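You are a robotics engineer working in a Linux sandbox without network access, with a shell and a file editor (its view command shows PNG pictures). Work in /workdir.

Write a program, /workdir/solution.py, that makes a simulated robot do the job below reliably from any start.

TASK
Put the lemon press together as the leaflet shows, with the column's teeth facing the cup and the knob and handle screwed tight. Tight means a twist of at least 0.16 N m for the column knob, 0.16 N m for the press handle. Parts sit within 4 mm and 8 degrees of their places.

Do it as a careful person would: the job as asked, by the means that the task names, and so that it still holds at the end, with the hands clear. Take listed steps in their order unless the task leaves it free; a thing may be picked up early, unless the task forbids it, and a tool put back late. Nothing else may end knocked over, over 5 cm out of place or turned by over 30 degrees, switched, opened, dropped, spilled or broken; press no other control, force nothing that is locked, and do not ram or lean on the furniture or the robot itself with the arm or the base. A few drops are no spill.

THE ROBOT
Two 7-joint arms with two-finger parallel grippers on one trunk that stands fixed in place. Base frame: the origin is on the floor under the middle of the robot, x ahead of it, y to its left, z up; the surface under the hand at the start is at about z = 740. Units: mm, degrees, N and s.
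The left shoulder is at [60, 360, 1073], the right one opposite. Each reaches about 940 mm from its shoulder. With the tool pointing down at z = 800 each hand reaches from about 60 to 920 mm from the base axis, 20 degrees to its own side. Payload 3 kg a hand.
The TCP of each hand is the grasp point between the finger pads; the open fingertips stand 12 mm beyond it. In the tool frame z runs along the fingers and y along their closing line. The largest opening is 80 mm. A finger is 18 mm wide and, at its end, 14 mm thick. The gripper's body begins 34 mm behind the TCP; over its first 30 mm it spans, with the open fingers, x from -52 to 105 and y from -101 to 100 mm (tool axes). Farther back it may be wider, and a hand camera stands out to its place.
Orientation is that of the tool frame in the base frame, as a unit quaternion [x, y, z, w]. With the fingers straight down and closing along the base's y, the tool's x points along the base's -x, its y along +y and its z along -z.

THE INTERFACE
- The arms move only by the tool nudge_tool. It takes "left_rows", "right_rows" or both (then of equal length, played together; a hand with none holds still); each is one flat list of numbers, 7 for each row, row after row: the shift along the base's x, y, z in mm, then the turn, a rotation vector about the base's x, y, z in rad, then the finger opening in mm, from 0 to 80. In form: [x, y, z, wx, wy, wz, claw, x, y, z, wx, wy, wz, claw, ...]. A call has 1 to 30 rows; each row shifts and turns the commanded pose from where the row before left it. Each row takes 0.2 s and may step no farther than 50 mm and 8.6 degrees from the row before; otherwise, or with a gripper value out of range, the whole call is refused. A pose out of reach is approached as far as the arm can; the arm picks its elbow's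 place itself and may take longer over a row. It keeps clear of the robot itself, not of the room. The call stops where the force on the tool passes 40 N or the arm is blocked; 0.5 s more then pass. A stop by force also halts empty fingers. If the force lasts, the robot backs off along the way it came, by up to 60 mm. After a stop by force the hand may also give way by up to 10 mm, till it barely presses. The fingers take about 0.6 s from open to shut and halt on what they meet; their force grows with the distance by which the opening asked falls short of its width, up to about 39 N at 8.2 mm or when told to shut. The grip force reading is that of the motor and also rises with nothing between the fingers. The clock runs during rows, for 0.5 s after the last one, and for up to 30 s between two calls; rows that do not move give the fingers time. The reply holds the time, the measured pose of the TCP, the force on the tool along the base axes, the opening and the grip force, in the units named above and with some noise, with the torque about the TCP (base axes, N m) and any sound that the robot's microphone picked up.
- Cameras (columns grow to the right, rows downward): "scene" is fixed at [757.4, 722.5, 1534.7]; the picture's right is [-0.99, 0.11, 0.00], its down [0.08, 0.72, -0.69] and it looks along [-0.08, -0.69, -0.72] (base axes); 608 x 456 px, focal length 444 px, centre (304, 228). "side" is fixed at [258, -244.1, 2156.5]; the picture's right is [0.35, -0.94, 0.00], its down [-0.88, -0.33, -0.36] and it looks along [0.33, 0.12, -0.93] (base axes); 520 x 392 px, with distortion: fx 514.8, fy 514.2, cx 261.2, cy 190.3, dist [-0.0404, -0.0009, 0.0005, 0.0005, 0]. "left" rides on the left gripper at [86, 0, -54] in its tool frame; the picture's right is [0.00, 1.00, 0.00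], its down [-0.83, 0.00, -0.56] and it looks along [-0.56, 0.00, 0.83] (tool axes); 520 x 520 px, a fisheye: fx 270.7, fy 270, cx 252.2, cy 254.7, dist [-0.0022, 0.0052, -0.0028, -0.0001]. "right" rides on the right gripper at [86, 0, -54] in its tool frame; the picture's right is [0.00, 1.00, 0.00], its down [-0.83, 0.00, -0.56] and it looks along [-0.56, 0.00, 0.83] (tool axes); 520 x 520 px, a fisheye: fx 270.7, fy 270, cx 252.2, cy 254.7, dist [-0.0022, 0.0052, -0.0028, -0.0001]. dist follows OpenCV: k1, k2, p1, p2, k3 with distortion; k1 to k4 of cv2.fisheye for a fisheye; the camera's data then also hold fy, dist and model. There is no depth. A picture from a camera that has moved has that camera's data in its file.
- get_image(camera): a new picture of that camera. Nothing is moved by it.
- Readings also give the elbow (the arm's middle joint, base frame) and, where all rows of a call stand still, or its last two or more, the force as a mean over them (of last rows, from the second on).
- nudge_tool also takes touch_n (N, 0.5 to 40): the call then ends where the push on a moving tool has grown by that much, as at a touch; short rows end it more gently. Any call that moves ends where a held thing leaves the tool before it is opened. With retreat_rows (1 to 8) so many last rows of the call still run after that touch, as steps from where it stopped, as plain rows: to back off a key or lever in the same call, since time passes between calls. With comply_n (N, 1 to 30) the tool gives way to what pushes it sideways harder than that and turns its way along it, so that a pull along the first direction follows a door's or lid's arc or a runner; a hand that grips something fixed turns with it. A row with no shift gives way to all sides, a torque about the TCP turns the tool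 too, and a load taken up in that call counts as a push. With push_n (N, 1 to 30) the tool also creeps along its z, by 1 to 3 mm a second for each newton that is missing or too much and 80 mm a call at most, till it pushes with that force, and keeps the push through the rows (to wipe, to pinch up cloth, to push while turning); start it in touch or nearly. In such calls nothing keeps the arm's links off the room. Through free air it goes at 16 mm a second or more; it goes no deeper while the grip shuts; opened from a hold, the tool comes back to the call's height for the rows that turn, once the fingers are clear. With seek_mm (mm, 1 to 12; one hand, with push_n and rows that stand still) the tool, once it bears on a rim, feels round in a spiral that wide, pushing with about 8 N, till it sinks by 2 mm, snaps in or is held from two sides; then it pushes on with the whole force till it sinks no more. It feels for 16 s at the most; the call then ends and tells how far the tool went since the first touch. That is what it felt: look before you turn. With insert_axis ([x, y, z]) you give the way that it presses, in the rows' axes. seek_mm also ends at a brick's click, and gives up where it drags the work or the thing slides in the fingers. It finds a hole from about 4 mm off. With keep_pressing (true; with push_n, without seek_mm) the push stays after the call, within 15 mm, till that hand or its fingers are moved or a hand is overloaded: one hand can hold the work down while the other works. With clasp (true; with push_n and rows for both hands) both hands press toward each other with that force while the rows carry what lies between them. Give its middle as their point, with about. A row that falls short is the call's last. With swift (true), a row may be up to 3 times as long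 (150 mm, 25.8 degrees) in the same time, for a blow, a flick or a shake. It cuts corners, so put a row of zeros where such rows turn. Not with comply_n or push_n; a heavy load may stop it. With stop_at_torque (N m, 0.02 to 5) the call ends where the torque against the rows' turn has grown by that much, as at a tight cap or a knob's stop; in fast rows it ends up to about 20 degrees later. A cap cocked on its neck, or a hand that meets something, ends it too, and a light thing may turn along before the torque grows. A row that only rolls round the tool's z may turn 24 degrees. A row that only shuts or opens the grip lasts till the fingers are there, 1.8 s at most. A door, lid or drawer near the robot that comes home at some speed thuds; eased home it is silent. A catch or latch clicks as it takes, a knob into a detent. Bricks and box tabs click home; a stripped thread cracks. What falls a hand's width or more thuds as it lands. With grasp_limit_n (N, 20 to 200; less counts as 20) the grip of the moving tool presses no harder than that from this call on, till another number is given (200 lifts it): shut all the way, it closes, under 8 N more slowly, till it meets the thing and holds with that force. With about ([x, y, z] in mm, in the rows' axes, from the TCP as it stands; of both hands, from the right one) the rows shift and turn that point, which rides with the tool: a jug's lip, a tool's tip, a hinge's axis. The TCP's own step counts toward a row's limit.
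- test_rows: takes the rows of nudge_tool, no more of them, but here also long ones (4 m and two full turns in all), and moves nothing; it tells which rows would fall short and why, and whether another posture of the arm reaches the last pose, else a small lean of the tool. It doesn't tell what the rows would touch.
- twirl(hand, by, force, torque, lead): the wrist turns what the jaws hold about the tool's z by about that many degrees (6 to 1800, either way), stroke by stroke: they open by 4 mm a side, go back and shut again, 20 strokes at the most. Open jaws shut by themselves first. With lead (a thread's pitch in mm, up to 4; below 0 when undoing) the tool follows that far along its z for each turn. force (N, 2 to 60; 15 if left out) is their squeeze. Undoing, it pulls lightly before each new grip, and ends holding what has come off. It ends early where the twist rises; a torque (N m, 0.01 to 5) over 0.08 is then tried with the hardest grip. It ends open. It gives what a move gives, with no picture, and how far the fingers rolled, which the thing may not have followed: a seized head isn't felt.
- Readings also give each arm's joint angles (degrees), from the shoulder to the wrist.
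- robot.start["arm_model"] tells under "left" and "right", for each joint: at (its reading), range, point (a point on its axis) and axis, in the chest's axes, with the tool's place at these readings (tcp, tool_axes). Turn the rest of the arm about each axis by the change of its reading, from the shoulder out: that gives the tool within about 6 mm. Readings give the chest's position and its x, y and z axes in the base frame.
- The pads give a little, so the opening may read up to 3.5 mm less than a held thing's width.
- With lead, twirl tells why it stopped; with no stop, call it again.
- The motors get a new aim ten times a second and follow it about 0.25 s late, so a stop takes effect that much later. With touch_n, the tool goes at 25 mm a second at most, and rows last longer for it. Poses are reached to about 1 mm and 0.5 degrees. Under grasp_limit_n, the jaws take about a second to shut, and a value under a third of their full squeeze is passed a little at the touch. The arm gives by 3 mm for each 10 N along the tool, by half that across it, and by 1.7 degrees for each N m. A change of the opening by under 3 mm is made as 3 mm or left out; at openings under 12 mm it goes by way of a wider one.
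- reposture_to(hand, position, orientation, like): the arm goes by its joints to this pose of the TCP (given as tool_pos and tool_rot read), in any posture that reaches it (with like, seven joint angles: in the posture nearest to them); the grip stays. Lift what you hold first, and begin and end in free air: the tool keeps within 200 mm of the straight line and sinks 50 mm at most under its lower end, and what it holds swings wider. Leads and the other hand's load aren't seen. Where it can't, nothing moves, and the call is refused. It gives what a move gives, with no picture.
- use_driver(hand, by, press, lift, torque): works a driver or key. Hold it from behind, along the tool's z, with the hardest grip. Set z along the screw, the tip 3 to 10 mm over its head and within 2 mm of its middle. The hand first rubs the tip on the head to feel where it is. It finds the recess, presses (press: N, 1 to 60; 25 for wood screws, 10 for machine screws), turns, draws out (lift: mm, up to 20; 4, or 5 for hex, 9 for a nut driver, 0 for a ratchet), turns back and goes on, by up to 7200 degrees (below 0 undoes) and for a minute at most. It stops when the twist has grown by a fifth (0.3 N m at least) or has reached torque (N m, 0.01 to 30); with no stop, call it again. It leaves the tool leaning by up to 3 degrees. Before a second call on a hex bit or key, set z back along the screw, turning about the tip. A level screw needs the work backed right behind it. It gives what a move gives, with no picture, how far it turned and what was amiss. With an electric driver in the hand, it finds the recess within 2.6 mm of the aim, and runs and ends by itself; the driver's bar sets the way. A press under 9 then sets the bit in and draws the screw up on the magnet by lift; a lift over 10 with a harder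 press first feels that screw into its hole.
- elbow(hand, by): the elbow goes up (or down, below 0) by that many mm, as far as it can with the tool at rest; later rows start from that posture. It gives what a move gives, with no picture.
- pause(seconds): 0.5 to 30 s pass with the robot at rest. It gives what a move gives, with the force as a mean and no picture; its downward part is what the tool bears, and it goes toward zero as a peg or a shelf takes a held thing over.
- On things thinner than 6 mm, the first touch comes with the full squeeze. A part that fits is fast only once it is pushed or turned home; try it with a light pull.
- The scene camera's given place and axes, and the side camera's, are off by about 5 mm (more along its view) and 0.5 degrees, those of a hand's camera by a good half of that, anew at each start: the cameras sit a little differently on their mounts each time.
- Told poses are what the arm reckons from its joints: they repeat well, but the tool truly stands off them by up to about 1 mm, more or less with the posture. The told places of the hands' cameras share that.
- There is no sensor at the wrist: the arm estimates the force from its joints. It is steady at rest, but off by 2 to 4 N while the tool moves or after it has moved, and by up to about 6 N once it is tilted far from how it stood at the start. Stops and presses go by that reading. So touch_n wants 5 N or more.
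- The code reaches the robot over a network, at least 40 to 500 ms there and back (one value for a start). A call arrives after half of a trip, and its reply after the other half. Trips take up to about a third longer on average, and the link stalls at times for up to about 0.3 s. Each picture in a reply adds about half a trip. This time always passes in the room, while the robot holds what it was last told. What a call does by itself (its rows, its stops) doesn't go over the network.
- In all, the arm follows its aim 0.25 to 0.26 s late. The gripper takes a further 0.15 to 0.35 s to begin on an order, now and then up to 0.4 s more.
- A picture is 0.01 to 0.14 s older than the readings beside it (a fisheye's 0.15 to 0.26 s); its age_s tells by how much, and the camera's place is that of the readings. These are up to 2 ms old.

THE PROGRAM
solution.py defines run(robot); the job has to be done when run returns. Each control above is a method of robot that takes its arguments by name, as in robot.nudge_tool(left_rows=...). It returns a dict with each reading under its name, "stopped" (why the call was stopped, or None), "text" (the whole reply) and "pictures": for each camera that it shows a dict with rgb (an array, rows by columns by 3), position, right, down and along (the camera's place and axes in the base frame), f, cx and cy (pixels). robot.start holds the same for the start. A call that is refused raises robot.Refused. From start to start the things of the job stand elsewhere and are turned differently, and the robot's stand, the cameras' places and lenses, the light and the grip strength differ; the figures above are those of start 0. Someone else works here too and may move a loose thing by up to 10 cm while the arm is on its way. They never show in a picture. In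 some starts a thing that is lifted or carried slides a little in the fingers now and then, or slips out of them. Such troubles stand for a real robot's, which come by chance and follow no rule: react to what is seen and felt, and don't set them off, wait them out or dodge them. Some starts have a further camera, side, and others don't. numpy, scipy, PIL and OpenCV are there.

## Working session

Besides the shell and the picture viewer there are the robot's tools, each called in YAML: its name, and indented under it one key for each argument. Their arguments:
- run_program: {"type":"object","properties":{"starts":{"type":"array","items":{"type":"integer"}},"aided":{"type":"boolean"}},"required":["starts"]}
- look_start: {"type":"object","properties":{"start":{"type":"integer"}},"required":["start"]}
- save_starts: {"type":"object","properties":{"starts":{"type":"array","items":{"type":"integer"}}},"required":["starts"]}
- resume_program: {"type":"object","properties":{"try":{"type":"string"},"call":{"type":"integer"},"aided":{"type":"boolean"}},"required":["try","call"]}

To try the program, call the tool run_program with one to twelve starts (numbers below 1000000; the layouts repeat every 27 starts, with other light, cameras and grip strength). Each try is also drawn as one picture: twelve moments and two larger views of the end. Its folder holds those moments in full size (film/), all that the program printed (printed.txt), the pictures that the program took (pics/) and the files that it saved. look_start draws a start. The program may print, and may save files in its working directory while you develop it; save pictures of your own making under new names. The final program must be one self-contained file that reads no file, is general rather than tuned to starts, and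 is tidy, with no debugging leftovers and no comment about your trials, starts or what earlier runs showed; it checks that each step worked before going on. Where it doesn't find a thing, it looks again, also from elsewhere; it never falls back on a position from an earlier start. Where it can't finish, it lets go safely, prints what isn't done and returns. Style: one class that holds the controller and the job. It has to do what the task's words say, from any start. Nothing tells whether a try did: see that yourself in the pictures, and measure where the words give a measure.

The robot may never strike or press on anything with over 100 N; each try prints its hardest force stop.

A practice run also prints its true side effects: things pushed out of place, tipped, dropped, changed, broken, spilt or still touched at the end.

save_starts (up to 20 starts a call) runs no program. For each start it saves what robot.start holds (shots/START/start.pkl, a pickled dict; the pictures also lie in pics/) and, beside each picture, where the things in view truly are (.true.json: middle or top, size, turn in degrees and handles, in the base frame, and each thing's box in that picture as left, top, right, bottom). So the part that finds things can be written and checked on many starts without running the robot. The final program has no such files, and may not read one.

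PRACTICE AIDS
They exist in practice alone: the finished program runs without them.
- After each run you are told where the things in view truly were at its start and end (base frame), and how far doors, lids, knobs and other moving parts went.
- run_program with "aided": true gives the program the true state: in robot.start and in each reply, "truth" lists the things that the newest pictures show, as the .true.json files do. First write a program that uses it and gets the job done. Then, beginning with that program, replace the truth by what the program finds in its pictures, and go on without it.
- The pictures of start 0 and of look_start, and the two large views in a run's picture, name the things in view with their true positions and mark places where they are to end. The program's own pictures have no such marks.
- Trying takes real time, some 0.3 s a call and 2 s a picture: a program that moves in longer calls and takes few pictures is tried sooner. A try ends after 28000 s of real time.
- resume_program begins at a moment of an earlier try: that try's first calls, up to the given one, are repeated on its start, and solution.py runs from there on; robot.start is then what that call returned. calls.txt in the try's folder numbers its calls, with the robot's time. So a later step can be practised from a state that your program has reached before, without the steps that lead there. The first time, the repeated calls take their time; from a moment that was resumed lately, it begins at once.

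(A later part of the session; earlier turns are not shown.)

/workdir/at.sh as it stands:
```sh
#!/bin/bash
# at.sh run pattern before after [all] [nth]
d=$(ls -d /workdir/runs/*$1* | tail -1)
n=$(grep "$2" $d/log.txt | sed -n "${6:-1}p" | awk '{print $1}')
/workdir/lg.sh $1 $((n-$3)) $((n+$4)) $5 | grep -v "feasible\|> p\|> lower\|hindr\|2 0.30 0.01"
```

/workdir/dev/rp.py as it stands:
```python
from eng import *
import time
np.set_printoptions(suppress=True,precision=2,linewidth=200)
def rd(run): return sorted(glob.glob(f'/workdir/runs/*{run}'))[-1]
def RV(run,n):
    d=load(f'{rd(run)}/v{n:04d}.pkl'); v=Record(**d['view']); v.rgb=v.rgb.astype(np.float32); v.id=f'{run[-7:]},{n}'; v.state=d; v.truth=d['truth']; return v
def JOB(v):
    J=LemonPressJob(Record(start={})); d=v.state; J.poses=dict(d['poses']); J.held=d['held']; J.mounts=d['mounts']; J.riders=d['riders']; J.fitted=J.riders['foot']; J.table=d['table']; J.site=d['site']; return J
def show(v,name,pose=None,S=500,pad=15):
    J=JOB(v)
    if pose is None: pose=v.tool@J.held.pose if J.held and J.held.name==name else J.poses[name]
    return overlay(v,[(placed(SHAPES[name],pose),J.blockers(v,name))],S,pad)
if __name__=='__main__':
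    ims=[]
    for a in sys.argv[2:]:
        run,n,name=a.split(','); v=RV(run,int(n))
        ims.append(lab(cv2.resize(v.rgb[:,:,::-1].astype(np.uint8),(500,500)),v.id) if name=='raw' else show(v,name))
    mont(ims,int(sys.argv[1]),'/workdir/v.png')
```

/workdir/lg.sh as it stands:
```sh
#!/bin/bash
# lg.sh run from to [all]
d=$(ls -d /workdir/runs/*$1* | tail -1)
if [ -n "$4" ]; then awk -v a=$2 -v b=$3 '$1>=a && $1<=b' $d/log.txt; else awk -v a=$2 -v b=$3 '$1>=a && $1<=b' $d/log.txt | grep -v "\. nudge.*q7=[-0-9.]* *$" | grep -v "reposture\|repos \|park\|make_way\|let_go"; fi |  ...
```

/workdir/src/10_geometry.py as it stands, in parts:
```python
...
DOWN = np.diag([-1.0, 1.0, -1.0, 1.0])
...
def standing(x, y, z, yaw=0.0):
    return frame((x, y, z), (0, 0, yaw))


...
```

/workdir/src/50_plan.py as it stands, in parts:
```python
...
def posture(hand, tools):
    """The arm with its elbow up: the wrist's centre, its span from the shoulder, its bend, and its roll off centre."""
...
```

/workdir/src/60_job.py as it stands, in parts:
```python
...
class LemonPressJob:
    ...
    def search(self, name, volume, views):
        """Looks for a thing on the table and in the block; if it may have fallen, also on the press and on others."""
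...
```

run_program:
  starts: [44,45,46,47,48,49,50,51]
  aided: true

```text
start 44: the program ran to its end; ended at 1228 s after 708 calls; force stops 2, the hardest at 40 N; side effects: press lever on the floor; picture: runs/039_start44/film.png
truly, at the start (base frame, mm): press foot middle [720.0, 50.0, 776.0], turned -88.0 degrees; juice cup middle [646.0, 465.0, 766.0], turned -146.0 degrees; toothed column middle [789.0, 328.0, 847.0], turned -5.0 degrees; ring arm middle [652.0, 227.0, 753.0], turned -159.0 degrees; juice funnel middle [692.0, -388.0, 764.0], turned 70.0 degrees; strainer cone middle [782.0, -140.0, 758.0], turned 73.0 degrees; return spring middle [910.0, 203.0, 758.0], turned 68.0 degrees; press head middle [643.0, -112.0, 763.0], turned -25.0 degrees; column knob middle [683.0, -243.0, 750.0], turned -57.0 degrees; press handle middle [782.0, 253.0, 833.0], turned -95.0 degrees; drying block middle [786.0, 293.0, 764.0], turned -95.0 degrees
truly, at the end (base frame, mm): press foot middle [655.0, 29.0, 776.0], turned 100.0 degrees; juice cup middle [680.0, 33.0, 778.0], turned 178.0 degrees; toothed column middle [611.0, 21.0, 853.0], turned 99.0 degrees; ring arm middle [659.0, 29.0, 848.0], turned 99.0 degrees; juice funnel middle [678.0, 43.0, 836.0], turned 98.0 degrees; strainer cone middle [682.0, 31.0, 867.0], turned 139.0 degrees; return spring middle [610.0, 22.0, 880.0], turned 45.0 degrees; press head middle [651.0, 38.0, 920.0], turned 99.0 degrees; column knob middle [611.0, 22.0, 952.0], turned -32.0 degrees; press handle middle [870.0, -426.0, 13.0], turned -99.0 degrees
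drill {'strainer': 3, 'handle': 13, 'spring': 12}
Looking again: the head is not where it was.
Looking again: the strainer slipped out of the fingers.
Looking again: the spring slipped out of the fingers.
Looking again: the handle slipped out of the fingers.
Stopped: there is no way to fit the handle. Not fitted: handle.
calls 708 wall 1189s aside:foot | STOP@34:the force on the tool pass | STOP@37:the force on the tool pass | !!@206 | DRILL strainer@249 | !!@250 | aside:handle | DRILL spring@364 | !!@365 | DRILL handle@652 | !!@653

start 45: the program ran to its end; ended at 709 s after 425 calls; force stops 0; side effects: none; picture: runs/039_start45/film.png
truly, at the start (base frame, mm): press foot middle [757.0, 133.0, 776.0], turned -62.0 degrees; juice cup middle [801.0, 505.0, 766.0], turned 54.0 degrees; toothed column middle [813.0, 366.0, 847.0], turned 0.0 degrees; ring arm middle [673.0, 356.0, 753.0], turned 96.0 degrees; juice funnel middle [642.0, -288.0, 764.0], turned 84.0 degrees; strainer cone middle [810.0, -73.0, 758.0], turned -22.0 degrees; return spring middle [920.0, 312.0, 758.0], turned 54.0 degrees; press head middle [671.0, -69.0, 763.0], turned 43.0 degrees; column knob middle [789.0, -358.0, 750.0], turned 92.0 degrees; press handle middle [813.0, 291.0, 833.0], turned -90.0 degrees
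truly, at the end (base frame, mm): press foot middle [670.0, 111.0, 776.0], turned 60.0 degrees; juice cup middle [692.0, 98.0, 778.0], turned 25.0 degrees; toothed column middle [632.0, 133.0, 853.0], turned 60.0 degrees; ring arm middle [674.0, 108.0, 848.0], turned 60.0 degrees; juice funnel middle [698.0, 109.0, 836.0], turned 60.0 degrees; strainer cone middle [693.0, 99.0, 867.0], turned 23.0 degrees; return spring middle [632.0, 132.0, 880.0], turned 83.0 degrees; press head middle [674.0, 119.0, 920.0], turned 60.0 degrees; column knob middle [666.0, 206.0, 755.0], turned -162.0 degrees; press handle middle [700.0, 295.0, 753.0], turned -90.0 degrees
drill {'knob': 18, 'handle': 2, 'column': 7}
Looking again: the handle slipped out of the fingers.
Looking again: the right hand was held up on its way.
Looking again: the right hand was held up on its way.
Looking again: the right hand was held up on its way.
Looking again: the right hand was held up on its way.
Looking again: the right hand was held up on its way.
Looking again: the right hand was held up on its way.
Looking again: the right hand was held up on its way.
Looking again: the right hand was held up on its way.
Looking again: the right hand was held up on its way.
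Stopped: there is no way to fit the knob. Not fitted: knob, handle.
calls 425 wall 764s aside:foot | DRILL column@105 | aside:handle | DRILL handle@275 | !!@276 | !!@397 | aside:knob | !!@399 | aside:knob | DRILL knob@401 | !!@403 | aside:knob | !!@405 | aside:knob | !!@407 | aside:knob | !!@409 | aside:knob | !!@411 | aside:knob | !!@413 | aside:knob | !!@415 | aside:knob

start 46: the program ran to its end; ended at 370 s after 203 calls; force stops 0; side effects: none; picture: runs/039_start46/film.png
truly, at the start (base frame, mm): press foot middle [706.0, 72.0, 776.0], turned 68.0 degrees; juice cup middle [717.0, 510.0, 766.0], turned 21.0 degrees; toothed column middle [775.0, 330.0, 847.0], turned -8.0 degrees; ring arm middle [635.0, 280.0, 753.0], turned -160.0 degrees; juice funnel middle [763.0, -333.0, 764.0], turned 7.0 degrees; strainer cone middle [894.0, 125.0, 758.0], turned 31.0 degrees; return spring middle [904.0, 280.0, 758.0], turned -49.0 degrees; press head middle [786.0, -112.0, 763.0], turned 86.0 degrees; column knob middle [609.0, -60.0, 750.0], turned 116.0 degrees; press handle middle [764.0, 255.0, 833.0], turned -98.0 degrees; drying block middle [770.0, 295.0, 764.0], turned -98.0 degrees
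truly, at the end (base frame, mm): press foot middle [655.0, 59.0, 776.0], turned 80.0 degrees; juice cup middle [680.0, 55.0, 778.0], turned -18.0 degrees; toothed column middle [590.0, -30.0, 787.0], turned -23.0 degrees; ring arm middle [635.0, 280.0, 753.0], turned -160.0 degrees; juice funnel middle [763.0, -333.0, 764.0], turned 7.0 degrees; strainer cone middle [656.0, -226.0, 758.0], turned -2.0 degrees; return spring middle [904.0, 280.0, 758.0], turned -49.0 degrees; press head middle [786.0, -112.0, 763.0], turned 86.0 degrees; column knob middle [609.0, -60.0, 750.0], turned 116.0 degrees; press handle middle [764.0, 255.0, 833.0], turned -98.0 degrees
drill {'spring': 3, 'column': 7, 'cup': 2}
Looking again: the cup slipped out of the fingers.
Looking again: the column slipped out of the fingers.
Stopped: there is no way to fit the column. Not fitted: column, arm, funnel, strainer, spring, head, knob, handle.
calls 203 wall 536s aside:strainer | aside:foot | DRILL cup@91 | !!@92 | DRILL column@170 | !!@175

start 47: the program ran to its end; ended at 490 s after 270 calls; force stops 3, the hardest at 40 N; side effects: press cradle on the floor; picture: runs/039_start47/film.png
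truly, at the start (base frame, mm): press foot middle [727.0, 48.0, 776.0], turned -91.0 degrees; juice cup middle [624.0, 420.0, 766.0], turned 75.0 degrees; toothed column middle [879.0, 243.0, 847.0], turned 7.0 degrees; ring arm middle [651.0, 212.0, 753.0], turned -34.0 degrees; juice funnel middle [704.0, -297.0, 764.0], turned 165.0 degrees; strainer cone middle [791.0, -170.0, 758.0], turned -99.0 degrees; return spring middle [781.0, 160.0, 758.0], turned 6.0 degrees; press head middle [679.0, -133.0, 763.0], turned -6.0 degrees; column knob middle [578.0, -94.0, 750.0], turned 86.0 degrees; press handle middle [888.0, 169.0, 833.0], turned -83.0 degrees; drying block middle [884.0, 208.0, 764.0], turned -83.0 degrees
truly, at the end (base frame, mm): press foot middle [678.0, 30.0, 776.0], turned -100.0 degrees; juice cup middle [653.0, 34.0, 778.0], turned 34.0 degrees; toothed column middle [722.0, 22.0, 853.0], turned -100.0 degrees; ring arm middle [374.0, -47.0, 8.0], turned -18.0 degrees; juice funnel middle [704.0, -297.0, 764.0], turned 165.0 degrees; strainer cone middle [791.0, -170.0, 758.0], turned -99.0 degrees; return spring middle [781.0, 160.0, 758.0], turned 6.0 degrees; press head middle [679.0, -133.0, 763.0], turned -6.0 degrees; column knob middle [578.0, -94.0, 750.0], turned 86.0 degrees; press handle middle [888.0, 169.0, 833.0], turned -83.0 degrees
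drill {'handle': 7, 'column': 2, 'arm': 8}
Looking again: the column slipped out of the fingers.
Looking again: the arm slipped out of the fingers.
Stopped: there is no way to fit the arm. Not fitted: arm, funnel, strainer, spring, head, knob, handle.
calls 270 wall 919s aside:foot | STOP@38:the force on the tool pass | STOP@40:the force on the tool pass | STOP@41:the force on the tool pass | DRILL column@100 | !!@101 | DRILL arm@187 | !!@188

start 48: the program ran to its end; ended at 326 s after 161 calls; force stops 0; side effects: none; picture: runs/039_start48/film.png
truly, at the start (base frame, mm): press foot middle [665.0, -23.0, 776.0], turned 97.0 degrees; juice cup middle [625.0, 435.0, 766.0], turned 109.0 degrees; toothed column middle [790.0, 315.0, 847.0], turned 14.0 degrees; ring arm middle [625.0, 170.0, 753.0], turned 127.0 degrees; juice funnel middle [736.0, -497.0, 764.0], turned -39.0 degrees; strainer cone middle [838.0, 102.0, 758.0], turned -81.0 degrees; return spring middle [809.0, -68.0, 758.0], turned 139.0 degrees; press head middle [759.0, -236.0, 763.0], turned 138.0 degrees; column knob middle [634.0, -444.0, 750.0], turned 0.0 degrees; press handle middle [809.0, 242.0, 833.0], turned -76.0 degrees
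truly, at the end (base frame, mm): press foot middle [665.0, -23.0, 776.0], turned 97.0 degrees; juice cup middle [690.0, -19.0, 778.0], turned 71.0 degrees; toothed column middle [710.0, 122.0, 841.0], turned 55.0 degrees; ring arm middle [625.0, 170.0, 753.0], turned 127.0 degrees; juice funnel middle [736.0, -497.0, 764.0], turned -39.0 degrees; strainer cone middle [838.0, 102.0, 758.0], turned -81.0 degrees; return spring middle [809.0, -68.0, 758.0], turned 139.0 degrees; press head middle [759.0, -236.0, 763.0], turned 138.0 degrees; column knob middle [634.0, -444.0, 750.0], turned 0.0 degrees; press handle middle [809.0, 242.0, 833.0], turned -76.0 degrees
drill {'strainer': 7, 'column': 6, 'spring': 7}
Looking again: the column slipped out of the fingers.
Stopped: the cameras did not find the column. Not fitted: column, arm, funnel, strainer, spring, head, knob, handle.
calls 161 wall 681s DRILL column@74 | !!@75 | !!@161

start 49: the program ran to its end; ended at 348 s after 154 calls; force stops 0; side effects: none; picture: runs/039_start49/film.png
truly, at the start (base frame, mm): press foot middle [696.0, 68.0, 776.0], turned -98.0 degrees; juice cup middle [919.0, 387.0, 766.0], turned -31.0 degrees; toothed column middle [809.0, 393.0, 847.0], turned -9.0 degrees; ring arm middle [645.0, 264.0, 753.0], turned 95.0 degrees; juice funnel middle [699.0, -330.0, 764.0], turned 141.0 degrees; strainer cone middle [820.0, -193.0, 758.0], turned 100.0 degrees; return spring middle [763.0, 198.0, 758.0], turned -127.0 degrees; press head middle [693.0, -113.0, 763.0], turned -86.0 degrees; column knob middle [629.0, -223.0, 750.0], turned 138.0 degrees; press handle middle [798.0, 319.0, 833.0], turned -99.0 degrees; press leaflet middle [981.0, -203.0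, 873.0], turned -91.0 degrees
truly, at the end (base frame, mm): press foot middle [657.0, 74.0, 776.0], turned -100.0 degrees; juice cup middle [919.0, 387.0, 766.0], turned -31.0 degrees; toothed column middle [681.0, 427.0, 841.0], turned -45.0 degrees; ring arm middle [645.0, 264.0, 753.0], turned 95.0 degrees; juice funnel middle [699.0, -330.0, 764.0], turned 141.0 degrees; strainer cone middle [820.0, -193.0, 758.0], turned 100.0 degrees; return spring middle [763.0, 198.0, 758.0], turned -127.0 degrees; press head middle [693.0, -113.0, 763.0], turned -86.0 degrees; column knob middle [629.0, -223.0, 750.0], turned 138.0 degrees; press handle middle [740.0, 350.0, 797.0], turned -96.0 degrees
drill {'arm': 7, 'cup': 13, 'handle': 2}
Looking again: the handle slipped out of the fingers.
Stopped: the cameras did not find the handle. Not fitted: cup, column, arm, funnel, strainer, spring, head, knob, handle.
calls 154 wall 421s aside:foot | aside:column | aside:handle | DRILL handle@90 | !!@91 | !!@154

start 50: the program ran to its end; ended at 893 s after 580 calls; force stops 0; side effects: none; picture: runs/039_start50/film.png
truly, at the start (base frame, mm): press foot middle [709.0, -20.0, 776.0], turned -86.0 degrees; juice cup middle [745.0, 462.0, 766.0], turned -81.0 degrees; toothed column middle [921.0, 232.0, 847.0], turned 19.0 degrees; ring arm middle [738.0, 191.0, 753.0], turned 34.0 degrees; juice funnel middle [642.0, -358.0, 764.0], turned 98.0 degrees; strainer cone middle [750.0, -184.0, 758.0], turned -18.0 degrees; return spring middle [829.0, 343.0, 758.0], turned -139.0 degrees; press head middle [616.0, -208.0, 763.0], turned -87.0 degrees; column knob middle [759.0, -301.0, 750.0], turned -161.0 degrees; press handle middle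 [945.0, 161.0, 833.0], turned -71.0 degrees; press leaflet middle [918.0, -196.0, 873.0], turned -89.0 degrees
truly, at the end (base frame, mm): 
drill {'spring': 7, 'cup': 15, 'column': 10}
Looking again: the cup slipped out of the fingers.
Looking again: the strainer slipped out of the fingers.
Looking again: the spring slipped out of the fingers.
Stopped: there is no way to fit the spring. Not fitted: spring, head, knob, handle.
calls 580 wall 844s !!@33 | DRILL cup@74 | DRILL column@122 | !!@242 | DRILL spring@322 | !!@323 | aside:spring | aside:spring | aside:spring | aside:spring | aside:spring | aside:spring | aside:spring | aside:spring | aside:spring

start 51: the program ran to its end; ended at 1360 s after 691 calls; force stops 2, the hardest at 40 N; side effects: none; picture: runs/039_start51/film.png
truly, at the start (base frame, mm): press foot middle [754.0, 83.0, 776.0], turned -92.0 degrees; juice cup middle [618.0, 342.0, 766.0], turned -110.0 degrees; toothed column middle [929.0, 266.0, 847.0], turned 9.0 degrees; ring arm middle [803.0, 421.0, 753.0], turned 110.0 degrees; juice funnel middle [704.0, -313.0, 764.0], turned 25.0 degrees; strainer cone middle [635.0, 235.0, 758.0], turned 33.0 degrees; return spring middle [746.0, 280.0, 758.0], turned 42.0 degrees; press head middle [701.0, -132.0, 763.0], turned 96.0 degrees; column knob middle [722.0, -220.0, 750.0], turned -72.0 degrees; press handle middle [941.0, 192.0, 833.0], turned -81.0 degrees; press leaflet middle [924.0, -232.0, 873.0], turned -94.0 degrees
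truly, at the end (base frame, mm): press foot middle [656.0, 28.0, 776.0], turned 100.0 degrees; juice cup middle [681.0, 32.0, 778.0], turned -130.0 degrees; toothed column middle [612.0, 20.0, 853.0], turned 100.0 degrees; ring arm middle [660.0, 29.0, 848.0], turned 100.0 degrees; juice funnel middle [678.0, 43.0, 836.0], turned 100.0 degrees; strainer cone middle [683.0, 33.0, 867.0], turned 14.0 degrees; return spring middle [613.0, 20.0, 880.0], turned 24.0 degrees; press head middle [653.0, 37.0, 920.0], turned 100.0 degrees; column knob middle [613.0, 20.0, 952.0], turned 57.0 degrees; press handle middle [882.0, 40.0, 753.0], turned -86.0 degrees
drill {'head': 18, 'handle': 14, 'knob': 14}
Looking again: the knob slipped out of the fingers.
Looking again: the handle slipped out of the fingers.
Stopped: there is no way to fit the handle. Not fitted: handle.
calls 691 wall 1180s aside:foot | STOP@38:the force on the tool pass | STOP@40:the force on the tool pass | aside:spring | DRILL knob@391 | !!@392 | aside:handle | DRILL handle@662 | !!@663
```

```bash
cd /workdir; ./lg.sh 039_start45 385 404 all | grep -v "fit m" | cut -c1-220 | head -60
```

```text
 385 641.8 locate knob [v385] [4 0.30 0.30 3] 20 = 0.94 (788.9,-358.2,740.1 y-0.0 t0.0) ERR(-0.1,-0.2,0.1 y-92) truetilt 0 z740.0
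 386 643.4 . nudge r (789.7,-357.9,786.2 y120.0 t0.3) g51.3/0 F[-0.5, -1.5, 2.1] T[0.16, 0.0, 0.0] q7=-118.6 
 387 644.3 . nudge r (788.7,-358.2,786.6 y120.0 t0.3) g51.3/0 F[0.7, -1.4, 2.3] T[0.16, 0.13, -0.03] q7=-118.5 
 388 646.5 . nudge r (788.6,-358.4,756.6 y120.0 t0.3) g51.3/0 F[1.2, 0.0, -0.3] T[0.04, 0.21, 0.06] q7=-118.5 {'touch_n': 8} 
 389 648.3 . nudge r (788.5,-358.4,756.4 y120.0 t0.3) g28.6/38 F[1.2, 0.0, -0.2] T[0.04, 0.21, 0.06] q7=-118.5 
 389 648.3 < grasp = None 
 389 648.3 > lift <knob right cost 1.0 goal(632.6,133.6,950.6 y44.9 t0.4) hold(0.0,-0.0,16.0 y120.0 t0.0)>
 390 649.8 . nudge r (788.4,-358.4,777.8 y120.0 t0.3) g28.6/38 F[-1.2, -0.8, -0.5] T[0.14, -0.06, -0.11] q7=-118.4 
 391 649.8 locate_held [v391] = None inhand [-0.3 0.1 15.7] world(788.3,-358.1,762.1 y-0.0 t0.7) ERR(-0.8,-0.1,0.9 y-93) truetilt 0 z761.0
 391 649.8 < lift = None 
 391 649.8 > lower <knob right cost 1.0 goal(632.6,133.6,950.6 y44.9 t0.4) hold(0.0,-0.0,16.0 y120.0 t0.0)>
 392 651.1 . nudge r (788.0,-358.7,814.6 y120.0 t0.3) g28.6/38 F[0.7, 0.3, -0.5] T[0.04, 0.21, -0.17] q7=-119.3 
 393 657.9 . nudge r (645.1,180.5,977.3 y164.9 t1.1) g28.6/38 F[-0.6, -2.3, 0.1] T[0.36, 0.08, -0.09] q7=-120.4 
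 394 658.8 . nudge r (645.2,180.5,977.3 y164.9 t0.9) g28.6/38 F[-0.6, -2.6, 1.2] T[0.39, 0.1, -0.1] q7=-120.4 
 396 659.8 . nudge r (643.3,162.0,984.7 y164.9 t1.1) g28.6/37 F[-0.6, 0.7, -0.2] T[-0.02, 0.04, -0.02] q7=-122.3 
 397 660.6 . nudge r (643.6,161.3,984.7 y164.9 t1.1) g28.6/38 F[0.0, 0.0, -0.8] T[0.02, 0.05, 0.0] q7=-122.5 
 397 660.6 !! the right hand was held up on its way
 398 660.6 feasible [<knob right cost 2.1 goal(655.0,-50.0,740.0 y0.0 t0.0) hold(0.2,-0.4,15.7 y120.0 t0.7)> = <knob right cost 2.1 goal(655.0,-50.0,740.0 y0.0 t0.0) hold(0.2,-0.4,15.7 y120.0 t0.7)> 
 398 660.6 next_plan = <knob right cost 2.1 goal(655.0,-50.0,740.0 y0.0 t0.0) hold(0.2,-0.4,15.7 y120.0 t0.7)> 
 398 660.6 > carry_out <knob right cost 2.1 goal(655.0,-50.0,740.0 y0.0 t0.0) hold(0.2,-0.4,15.7 y120.0 t0.7)>
 398 660.6 > lower <knob right cost 2.1 goal(655.0,-50.0,740.0 y0.0 t0.0) hold(0.2,-0.4,15.7 y120.0 t0.7)>
 399 663.8 . nudge r (644.9,158.2,985.5 y164.1 t1.4) g28.6/38 F[0.9, -0.9, 0.1] T[0.12, 0.24, -0.04] q7=-121.5 
 399 663.8 !! the right hand was held up on its way
 400 663.8 feasible [<knob right cost 2.1 goal(655.0,-50.0,740.0 y0.0 t0.0) hold(0.2,-0.4,15.7 y120.0 t0.7)> = <knob right cost 2.1 goal(655.0,-50.0,740.0 y0.0 t0.0) hold(0.2,-0.4,15.7 y120.0 t0.7)> 
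 400 663.8 next_plan = <knob right cost 2.1 goal(655.0,-50.0,740.0 y0.0 t0.0) hold(0.2,-0.4,15.7 y120.0 t0.7)> 
 400 663.8 > carry_out <knob right cost 2.1 goal(655.0,-50.0,740.0 y0.0 t0.0) hold(0.2,-0.4,15.7 y120.0 t0.7)>
 400 663.8 > lower <knob right cost 2.1 goal(655.0,-50.0,740.0 y0.0 t0.0) hold(0.2,-0.4,15.7 y120.0 t0.7)>
 401 667.1 . nudge r (646.1,155.7,985.4 y163.6 t1.5) g28.6/38 F[0.3, -1.0, 1.1] T[0.09, 0.13, -0.04] q7=-121.1 
 401 667.1 DRILL knob (646.1,155.7,985.4 y163.6 t1.5)
 402 667.9 . nudge r (646.0,155.8,985.2 y163.6 t1.4) g28.6/38 F[0.1, -0.8, 0.9] T[0.05, 0.11, -0.02] q7=-121.2 
 403 668.7 . nudge r (646.5,154.1,983.7 y163.1 t2.0) g28.6/38 F[0.5, -1.1, 1.1] T[0.07, 0.15, -0.05] q7=-120.7 
 403 668.7 !! the right hand was held up on its way
 404 668.7 feasible [<knob right cost 2.1 goal(655.0,-50.0,740.0 y0.0 t0.0) hold(0.2,-0.4,15.7 y120.0 t0.7)> = <knob right cost 2.4 goal(655.0,-50.0,740.0 y-90.0 t0.0) hold(0.2,-0.4,15.7 y120.0 t0.7)>
 404 668.7 next_plan = <knob right cost 2.4 goal(655.0,-50.0,740.0 y-90.0 t0.0) hold(0.2,-0.4,15.7 y120.0 t0.7)> 
 404 668.7 > carry_out <knob right cost 2.4 goal(655.0,-50.0,740.0 y-90.0 t0.0) hold(0.2,-0.4,15.7 y120.0 t0.7)>
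 404 668.7 > lower <knob right cost 2.4 goal(655.0,-50.0,740.0 y-90.0 t0.0) hold(0.2,-0.4,15.7 y120.0 t0.7)>
```

```bash
cd /workdir; for s in 44 45 46 47 48 49 50 51; do echo == $s; grep -h "DRILL" runs/039_start$s/log.txt; done; ./lg.sh 039_start50 322 400 | grep -v "fit m\|locate \|feasible\|hindr" | cut -c1-200 | head -50
```

```text
== 44
 249  402.1     DRILL strainer (766.1,-91.3,821.9 y91.1 t12.6)
 364  589.3     DRILL spring (612.8,21.4,994.5 y174.3 t23.7)
 652 1127.6     DRILL handle (613.2,94.9,1056.9 y-5.6 t3.3)
== 45
 105  183.2     DRILL column (607.2,90.4,1001.3 y-30.5 t0.4)
 275  423.6     DRILL handle (756.0,294.0,898.5 y-60.5 t0.1)
 401  667.1     DRILL knob (646.1,155.7,985.4 y163.6 t1.5)
== 46
  91  178.8     DRILL cup (716.5,511.5,838.0 y15.2 t0.1)
 170  314.7     DRILL column (601.9,18.5,1001.9 y-10.4 t0.5)
== 47
 100  169.8     DRILL column (881.4,243.5,965.6 y7.6 t24.1)
 187  306.4     DRILL arm (639.8,71.4,985.2 y-159.4 t0.3)
== 48
  74  138.5     DRILL column (701.5,100.9,976.5 y-30.1 t0.1)
== 49
  90  195.0     DRILL handle (733.6,353.6,937.0 y-36.3 t0.3)
== 50
  74  141.6     DRILL cup (683.8,-20.4,810.7 y-146.6 t0.6)
 122  205.4     DRILL column (754.9,-16.4,1003.7 y-86.3 t47.8)
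 322  508.1     DRILL spring (741.7,-64.2,993.2 y-10.4 t24.0)
== 51
 391  722.8     DRILL knob (611.8,20.5,978.0 y145.3 t2.1)
 662 1308.8     DRILL handle (619.2,10.6,1077.6 y10.2 t2.3)
 322 508.1 . nudge l (741.7,-64.2,993.2 y-10.4 t24.0) g47.5/0 F[-0.6, 0.1, 0.4] T[0.02, 0.03, 0.1] q7=41.2 heard: thud, thud
 322 508.1 DRILL spring (741.7,-64.2,993.2 y-10.4 t24.0)
 323 509.5 !! the spring slipped out of the fingers
 325 513.6 > survey 
 351 550.7 find_on_press spring [v349 v345 v347 v343] = m0.34 s0.48(752.5,-10.9,859.2 y-85.4 t2.3) 
 351 550.7 search spring arr [v327 v329 v331 v333 v337 v339 v341 v343] = None (760.0,-282.1,739.9 y0.0 t0.0) ERR(0.0,-0.1,1.4 y-175) truetilt 180 z740.0
 351 550.7 search knob arr [v327 v329 v331 v333 v337 v339 v341 v343] = None (759.7,-315.1,740.0 y-0.0 t0.0) ERR(-1.3,-1.1,-0.0 y171) truetilt 0 z740.0
 351 550.7 > take_stock [v349 v345 v347 v343]
 351 550.7 find_on_press funnel [v349 v345 v347 v343] = m0.68 s0.40(683.8,-22.0,811.0 y-85.2 t1.5) 
 351 550.7 find_on_press strainer [v349 v345 v347 v343] = m0.67 s0.57(683.0,-21.5,850.2 y-85.3 t2.5) cpu12
 351 550.7 < take_stock = None cup column arm funnel strainer cpu13
 351 550.7 < survey = None cpu20
 352 550.7 next_plan = <spring right cost 9.3 goal(655.0,-350.0,740.0 y0.0 t0.0) hold(0.0,0.0,33.0 y60.0 t24.0)> cpu4
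 352 550.7 > carry_out <spring right cost 9.3 goal(655.0,-350.0,740.0 y0.0 t0.0) hold(0.0,0.0,33.0 y60.0 t24.0)>
 352 550.7 > grasp <spring right cost 9.3 goal(655.0,-350.0,740.0 y0.0 t0.0) hold(0.0,0.0,33.0 y60.0 t24.0)>
 354 575.8 > watch v354
 354 575.8 < watch = None 
 357 579.5 . nudge r (760.4,-281.1,773.6 y60.4 t24.1) g56.7/0 F[1.2, 0.7, -0.4] T[-0.22, -0.08, 0.14] q7=-83.0 {'touch_n': 8} 
 360 583.1 < grasp = None 
 360 583.1 > lift <spring right cost 9.3 goal(655.0,-350.0,740.0 y0.0 t0.0) hold(0.0,0.0,33.0 y60.0 t24.0)>
 362 584.6 locate_held [v362] = None inhand [11.8 0.1 30.1] world(760.4,-279.3,762.5 y-0.0 t1.3) ERR(-0.8,1.3,2.6 y-176) truetilt 180 z761.0
 362 584.6 < lift = None 
 362 584.6 > lower <spring right cost 9.3 goal(655.0,-350.0,740.0 y0.0 t0.0) hold(0.0,0.0,33.0 y60.0 t24.0)>
 366 589.4 locate_held [v366] = None inhand [11.6 0.1 30.3] world(655.2,-349.8,773.1 y0.3 t0.9) ERR(0.3,1.4,3.3 y-172) truetilt 178 z771.0
 368 592.7 . nudge r (654.7,-350.7,773.1 y59.6 t23.3) g35.1/23 F[2.2, 0.0, -0.1] T[0.08, 0.01, 0.24] q7=-98.6 {'touch_n': 7} STOP row 8 (right hand): TOUCH
 369 594.3 . pause r (654.7,-350.7,773.1 y59.6 t23.3) g35.1/23 F[2.0, 0.1, -0.1] T[0.07, 0.03, 0.24] q7=-98.6 {'seconds': 1} 
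 370 594.3 locate_held [v370] = None inhand [11.1 0.1 30.4] world(655.5,-349.1,740.8 y-0.2 t0.8) ERR(-0.6,1.7,2.0 y-171) truetilt 180 z740.0
 370 594.3 < lower = (655.5,-349.1,740.8 y-0.2 t0.8) 
 380 607.2 < carry_out = None 
 381 607.2 next_plan = <spring right cost 6.1 goal(655.0,-350.0,740.0 y0.0 t0.0) hold(0.0,-0.0,33.0 y15.0 t0.0)> cpu6
 381 607.2 > carry_out <spring right cost 6.1 goal(655.0,-350.0,740.0 y0.0 t0.0) hold(0.0,-0.0,33.0 y15.0 t0.0)>
 381 607.2 > grasp <spring right cost 6.1 goal(655.0,-350.0,740.0 y0.0 t0.0) hold(0.0,-0.0,33.0 y15.0 t0.0)>
 383 616.1 > watch v383
 383 616.1 < watch = None 
 386 619.8 . nudge r (653.6,-351.5,775.0 y14.8 t3.2) g57.1/0 F[-0.3, 0.2, -1.9] T[0.06, -0.13, 0.21] q7=-18.7 {'touch_n': 8} 
 388 622.4 < grasp = None 
 388 622.4 > lift <spring right cost 6.1 goal(655.0,-350.0,740.0 y0.0 t0.0) hold(0.0,-0.0,33.0 y15.0 t0.0)>
 390 624.0 locate_held [v390] = None inhand [-1.2 -0.6 33. ] world(655.7,-350.3,762.9 y-0.2 t3.8) ERR(-0.3,0.0,1.2 y-171) truetilt 180 z762.0
 390 624.0 < lift = None 
 390 624.0 > lower <spring right cost 6.1 goal(655.0,-350.0,740.0 y0.0 t0.0) hold(0.0,-0.0,33.0 y15.0 t0.0)>
 394 627.5 locate_held [v394] = None inhand [-1.4 -0.6 33.4] world(655.5,-349.8,772.5 y-0.0 t0.3) ERR(-0.4,0.2,4.0 y-171) truetilt 176 z770.0
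 396 631.1 . nudge r (654.8,-350.4,773.4 y14.9 t0.4) g35.3/23 F[2.2, 0.1, -2.2] T[-0.15, 0.16, 0.09] q7=-15.5 {'touch_n': 7} STOP row 9 (right hand): TOUCH
 397 632.7 . pause r (653.4,-349.9,773.5 y14.9 t0.4) g35.3/23 F[1.5, -1.0, -1.7] T[-0.02, 0.16, 0.15] q7=-15.5 {'seconds': 1} 
 398 632.7 locate_held [v398] = None inhand [-2.6 -0.1 33.5] world(655.7,-349.2,740.0 y0.1 t2.1) ERR(0.1,0.6,0.9 y-173) truetilt 180 z740.0
 398 632.7 < lower = (655.7,-349.2,740.0 y0.1 t2.1) 
```

```bash
cd /workdir; awk '$1>=388 && $1<=416' runs/039_start45/log.txt | grep "nudge\|repos" | cut -c1-200 | head -14; ls runs/039_start45 | grep -v pkl; sed -n 393,400p runs/039_start45/calls.txt | cut -c1-300; echo; awk '$1>=352 && $1<=352 || $1>=381 && $1<=381' runs/039_start50/log.txt | grep feasible | cut -c1-700;  awk '$1>=400 && $1<=412' runs/039_start50/log.txt | grep "feasible\|hindr" | cut -c1-400
```

```text
 388  646.5     . nudge r (788.6,-358.4,756.6 y120.0 t0.3) g51.3/0 F[1.2, 0.0, -0.3] T[0.04, 0.21, 0.06] E[-366, 1176] Q[-1, 56, 2, 78, -2, 44] q7=-118.5 {'touch_n': 8}  
 389  648.3     . nudge r (788.5,-358.4,756.4 y120.0 t0.3) g28.6/38 F[1.2, 0.0, -0.2] T[0.04, 0.21, 0.06] E[-366, 1176] Q[-1, 57, 2, 78, -2, 44] q7=-118.5   
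 390  649.8     . nudge r (788.4,-358.4,777.8 y120.0 t0.3) g28.6/38 F[-1.2, -0.8, -0.5] T[0.14, -0.06, -0.11] E[-366, 1190] Q[-1, 54, 2, 79, -2, 46] q7=-118.4   
 392  651.1     . nudge r (788.0,-358.7,814.6 y120.0 t0.3) g28.6/38 F[0.7, 0.3, -0.5] T[0.04, 0.21, -0.17] E[-363, 1212] Q[0, 50, 1, 80, -1, 48] q7=-119.3   
 393  657.9     . nudge r (645.1,180.5,977.3 y164.9 t1.1) g28.6/38 F[-0.6, -2.3, 0.1] T[0.36, 0.08, -0.09] E[-140, 1111] Q[39, 69, 13, 22, -12, 89] q7=-120.4   
 394  658.8     . nudge r (645.2,180.5,977.3 y164.9 t0.9) g28.6/38 F[-0.6, -2.6, 1.2] T[0.39, 0.1, -0.1] E[-140, 1111] Q[39, 69, 13, 22, -12, 89] q7=-120.4   
 396  659.8     . nudge r (643.3,162.0,984.7 y164.9 t1.1) g28.6/37 F[-0.6, 0.7, -0.2] T[-0.02, 0.04, -0.02] E[-128, 1069] Q[40, 76, 18, 6, -17, 97] q7=-122.3   
 397  660.6     . nudge r (643.6,161.3,984.7 y164.9 t1.1) g28.6/38 F[0.0, 0.0, -0.8] T[0.02, 0.05, 0.0] E[-129, 1068] Q[40, 77, 18, 6, -17, 98] q7=-122.5   
 399  663.8     . nudge r (644.9,158.2,985.5 y164.1 t1.4) g28.6/38 F[0.9, -0.9, 0.1] T[0.12, 0.24, -0.04] E[-125, 1072] Q[39, 77, 26, 6, -25, 98] q7=-121.5   
 401  667.1     . nudge r (646.1,155.7,985.4 y163.6 t1.5) g28.6/38 F[0.3, -1.0, 1.1] T[0.09, 0.13, -0.04] E[-122, 1073] Q[39, 77, 30, 6, -29, 98] q7=-121.1   
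 402  667.9     . nudge r (646.0,155.8,985.2 y163.6 t1.4) g28.6/38 F[0.1, -0.8, 0.9] T[0.05, 0.11, -0.02] E[-122, 1072] Q[39, 77, 30, 5, -29, 98] q7=-121.2   
 403  668.7     . nudge r (646.5,154.1,983.7 y163.1 t2.0) g28.6/38 F[0.5, -1.1, 1.1] T[0.07, 0.15, -0.05] E[-123, 1073] Q[39, 77, 30, 6, -29, 98] q7=-120.7   
 405  672.0     . nudge r (648.8,150.8,984.5 y159.4 t1.9) g28.6/38 F[1.2, -2.0, 0.9] T[0.16, 0.18, -0.05] E[-117, 1082] Q[38, 77, 42, 6, -41, 99] q7=-116.8   
 407  675.0     . nudge r (649.7,148.5,985.2 y159.4 t1.9) g28.6/38 F[0.3, -1.4, 1.2] T[0.15, 0.07, 0.01] E[-115, 1084] Q[37, 77, 47, 5, -45, 99] q7=-117.0   
calls.txt
film
film.png
log.txt
pics
printed.txt
solution.py
393 657.9 s nudge_tool
394 658.8 s nudge_tool
395 658.8 s get_image
396 659.8 s nudge_tool
397 660.6 s nudge_tool
398 663.0 s test_rows
399 663.8 s nudge_tool
400 666.4 s test_rows

 352  550.7   feasible [<spring right cost 9.3 goal(655.0,-350.0,740.0 y0.0 t0.0) hold(0.0,0.0,33.0 y60.0 t24.0)> <spring right cost 9.4 goal(655.0,-350.0,740.0 y30.0 t0.0) hold(0.0,0.0,33.0 y60.0 t24.0)> <spring right cost 9.4 goal(655.0,-350.0,740.0 y0.0 t0.0) hold(0.0,0.0,33.0 y15.0 t0.0)> <spring right cost 9.4 goal(655.0,-350.0,740.0 y0.0 t0.0) hold(0.0,0.0,33.0 y-0.0 t0.0)> <spring right cost 9.4 goal(655.0,-350.0,740.0 y0.0 t0.0) hold(0.0,0.0,33.0 y-15.0 t0.0)> <spring right cost 9.4 goal(655.0,-350.0,740.0 y0.0 t0.0) hold(0.0,0.0,33.0 y-30.0 t0.0)> <spring right cost 9.4 goal(655.0,-350.0,740.0 y0.0 t0.0) hold(0.0,0.0,33.0 y45.0 t0.0)> <spring right cost 9.4 goal(655.0,-350.0,740.0 y
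 381  607.2   feasible [<spring right cost 6.1 goal(655.0,-350.0,740.0 y0.0 t0.0) hold(0.0,-0.0,33.0 y15.0 t0.0)> <spring right cost 6.1 goal(655.0,-350.0,740.0 y0.0 t0.0) hold(0.0,-0.0,33.0 y90.0 t0.0)> <spring right cost 6.1 goal(655.0,-350.0,740.0 y0.0 t0.0) hold(0.0,-0.0,33.0 y105.0 t0.0)> <spring right cost 6.1 goal(655.0,-350.0,740.0 y0.0 t0.0) hold(0.0,-0.0,33.0 y135.0 t0.0)> <spring right cost 6.1 goal(655.0,-350.0,740.0 y0.0 t0.0) hold(0.0,-0.0,33.0 y-45.0 t0.0)> <spring right cost 6.1 goal(655.0,-350.0,740.0 y0.0 t0.0) hold(0.0,-0.0,33.0 y-15.0 t0.0)> <spring right cost 6.1 goal(655.0,-350.0,740.0 y0.0 t0.0) hold(0.0,-0.0,33.0 y-30.0 t0.0)> <spring right cost 6.1 goal(655.0,-350.0,
 408  644.9   hindrances spring = [] 
 408  644.9   feasible [] = None 
 409  644.9   feasible [<spring right cost 6.1 goal(655.0,-350.0,740.0 y0.0 t0.0) hold(0.0,-0.0,33.0 y75.0 t0.0)> <spring right cost 6.1 goal(655.0,-350.0,740.0 y0.0 t0.0) hold(0.0,-0.0,33.0 y60.0 t0.0)> <spring right cost 6.1 goal(655.0,-350.0,740.0 y0.0 t0.0) hold(0.0,-0.0,33.0 y-15.0 t0.0)> <spring right cost 6.1 goal(655.0,-350.0,740.0 y0.0 t0.0) hold(0.0,-0.0,33.0 y30.0 t0.0)> <spring right c
```

```bash
cd /workdir/dev; export OMP_NUM_THREADS=1; cat > t26.py <<'E'
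from rp import *
import re
rows=[]
for f in sorted(glob.glob('/workdir/runs/03[1-9]*/log.txt')):
    for l in open(f):
        m=re.search(r'^ *(\d+).*nudge (\w) \(([-\d.]+),([-\d.]+),([-\d.]+) y([-\d.]+) t([-\d.]+)\).*Q\[(.*?)\]',l)
        if m:
            q=list(map(int,m.group(8).split(',')))
            if q[3]<48:
                h='left' if m.group(2)=='l' else 'right'; p=standing(*map(float,m.group(3,4,5,6)))@DOWN
                rows.append((f[14:25],int(m.group(1)),h[0],q[3],float(m.group(7)),round(float(posture(h,p).span),1),float(m.group(5))))
import collections
d=collections.defaultdict(list)
for r in rows:
    if r[4]<2.5: d[r[3]//3*3].append(r[5])
for k in sorted(d): print(k,len(d[k]),min(d[k]),np.median(d[k]),max(d[k]))
last=None
for r in rows:
    if r[3]<33 and (last is None or last[0]!=r[0] or r[1]>last[1]+25): print(r); last=r
E
python3 t26.py; cd ..; ./at.sh 039_start50 "left the tool" 3 1 all 1 | grep -v "fit m" | cut -c1-170; ./at.sh 039_start50 "left the tool" 8 1 all 2 | grep -v "fit m"| cut -c1-170
```

```text
3 3 699.4 700.9 702.9
6 7 700.3 702.9 704.8
21 3 717.2 717.3 721.2
24 8 718.6 719.7 725.8
27 15 718.9 719.4 720.0
30 5 716.7 718.9 719.3
33 1 722.3 722.3 722.3
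36 1 717.0 717.0 717.0
39 2 712.0 712.8 713.6
42 6 710.6 711.45 712.8
45 10 705.9 708.3 717.4
('031_start27', 299, 'l', 24, 11.4, 728.9, 998.7)
('031_start27', 364, 'l', 28, 0.0, 719.4, 1089.4)
('031_start27', 395, 'l', 30, 0.2, 718.9, 1089.7)
('031_start27', 426, 'l', 27, 0.4, 719.0, 1089.2)
('031_start27', 457, 'l', 28, 0.1, 719.7, 1089.4)
('031_start27', 488, 'l', 28, 0.3, 719.2, 1088.9)
('031_start27', 519, 'l', 28, 0.2, 719.4, 1088.8)
('031_start27', 550, 'l', 26, 0.3, 719.6, 1089.1)
('031_start27', 581, 'l', 27, 0.2, 719.4, 1089.0)
('031_start27', 612, 'l', 27, 0.4, 719.5, 1089.9)
('031_start31', 107, 'l', 32, 0.6, 717.7, 1081.4)
('031_start36', 52, 'l', 27, 11.7, 749.1, 1088.9)
('031_start36', 100, 'l', 23, 11.4, 749.7, 1090.3)
('031_start36', 148, 'l', 25, 11.7, 751.1, 1090.2)
('031_start36', 196, 'l', 22, 11.7, 750.2, 1090.0)
('031_start36', 244, 'l', 23, 11.5, 749.2, 1091.1)
('036_start27', 334, 'l', 25, 0.6, 720.6, 982.7)
('036_start36', 69, 'l', 23, 27.7, 617.6, 808.6)
('036_start38', 141, 'l', 24, 0.2, 718.6, 1000.1)
('036_start38', 335, 'r', 25, 0.4, 719.7, 1003.2)
('038_start27', 517, 'l', 22, 1.4, 721.2, 1001.5)
('038_start31', 528, 'r', 28, 0.7, 720.0, 1001.8)
('038_start31', 676, 'l', 26, 2.0, 725.8, 1077.3)
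('039_start44', 180, 'r', 29, 11.3, 693.4, 926.9)
('039_start44', 306, 'r', 32, 14.1, 694.1, 917.4)
('039_start45', 236, 'r', 28, 25.5, 740.4, 896.8)
('039_start45', 393, 'r', 22, 1.1, 717.2, 977.3)
('039_start45', 420, 'r', 5, 3.2, 696.3, 949.2)
('039_start51', 193, 'r', 26, 11.7, 692.3, 929.0)
 29 72.0 . nudge l (744.9,463.1,780.3 y59.7 t0.1) g55.4/23 F[-0.2, 1.0, 0.4] T[-0.16, -0.07, 0.16] q7=61.2 
 29 72.0 < grasp = None 
 29 72.0 > lift <cup left cost 0.0 goal(683.0,-20.7,751.8 y-41.6 t0.0) hold(0.0,0.0,40.0 y60.0 t0.0)>
 30 73.6 . nudge l (744.6,462.6,801.8 y59.7 t0.0) g55.4/23 F[-0.6, 1.3, -3.0] T[-0.06, -0.19, -0.17] q7=60.8 
 31 73.6 locate_held [v31] = None inhand [ 0.9 -0. 40. ] world(744.2,461.8,761.8 y0.1 t0.2) ERR(-0.9,0.8,0.7 y81) truetilt 0 z761.0
 31 73.6 < lift = None 
 32 75.2 . nudge l (744.8,462.5,839.3 y59.7 t0.1) g26.9/0 F[-1.1, 1.2, -0.6] T[-0.26, -0.17, 0.05] q7=60.8 STOP row 3 (left hand): the held thing left the tool; the comma
 33 76.8 . pause l (744.9,462.4,839.3 y59.7 t0.1) g0.0/18 F[-1.0, 1.1, -0.7] T[-0.23, -0.19, 0.12] q7=60.8 {'seconds': 1} 
 33 76.8 !! the cup slipped out of the fingers
 233 363.6 . nudge r (749.0,-183.3,795.3 y-30.2 t12.3) g57.5/0 F[0.8, 0.7, 0.7] T[-0.01, 0.21, 0.13] q7=58.7 
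 234 364.6 . nudge r (749.0,-183.2,794.0 y-30.1 t12.1) g57.5/0 F[1.7, -0.4, 0.0] T[0.16, 0.11, 0.13] q7=58.5 
 235 365.6 . nudge r (749.7,-184.2,794.8 y-29.8 t12.0) g57.5/0 F[1.3, 0.5, -0.6] T[0.03, 0.19, 0.12] q7=57.9 
 236 367.7 . nudge r (748.4,-183.4,765.2 y-29.8 t12.0) g57.5/0 F[1.1, -0.3, -1.1] T[0.15, 0.23, 0.12] q7=58.5 {'touch_n': 8} 
 237 368.7 . nudge r (749.5,-183.4,764.2 y-30.3 t12.4) g57.5/0 F[2.4, 1.3, 0.1] T[-0.01, 0.16, -0.02] q7=59.4 
 238 370.4 . nudge r (749.6,-183.4,764.2 y-30.3 t12.4) g36.1/23 F[2.1, 1.3, -0.2] T[0.01, 0.13, -0.05] q7=59.4 
 238 370.4 < grasp = None 
 238 370.4 > lift <strainer right cost 3.4 goal(683.7,-21.8,849.7 y3.8 t2.3) hold(-0.0,0.0,24.0 y-30.0 t12.0)>
 239 371.9 . nudge r (749.3,-183.7,786.7 y-30.3 t12.4) g36.1/23 F[1.3, -0.3, -1.3] T[0.12, -0.08, 0.0] q7=58.9 
 240 371.9 locate_held [v240] = None inhand [ 5. 0. 22.1] world(749.1,-183.7,764.0 y-0.0 t0.2) ERR(-0.8,0.4,1.9 y18) truetilt 0 z762.0
 240 371.9 < lift = None 
 241 373.6 . nudge r (749.3,-183.5,847.5 y-30.3 t12.5) g23.1/0 F[1.3, 0.3, -0.4] T[0.05, 0.09, 0.04] q7=57.4 STOP row 5 (right hand): the held thing left the tool; the co
 242 375.2 . pause r (749.3,-183.5,847.5 y-30.3 t12.5) g0.0/18 F[2.0, 0.7, 0.4] T[-0.01, 0.23, -0.02] q7=57.4 {'seconds': 1} 
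 242 375.2 !! the strainer slipped out of the fingers
```

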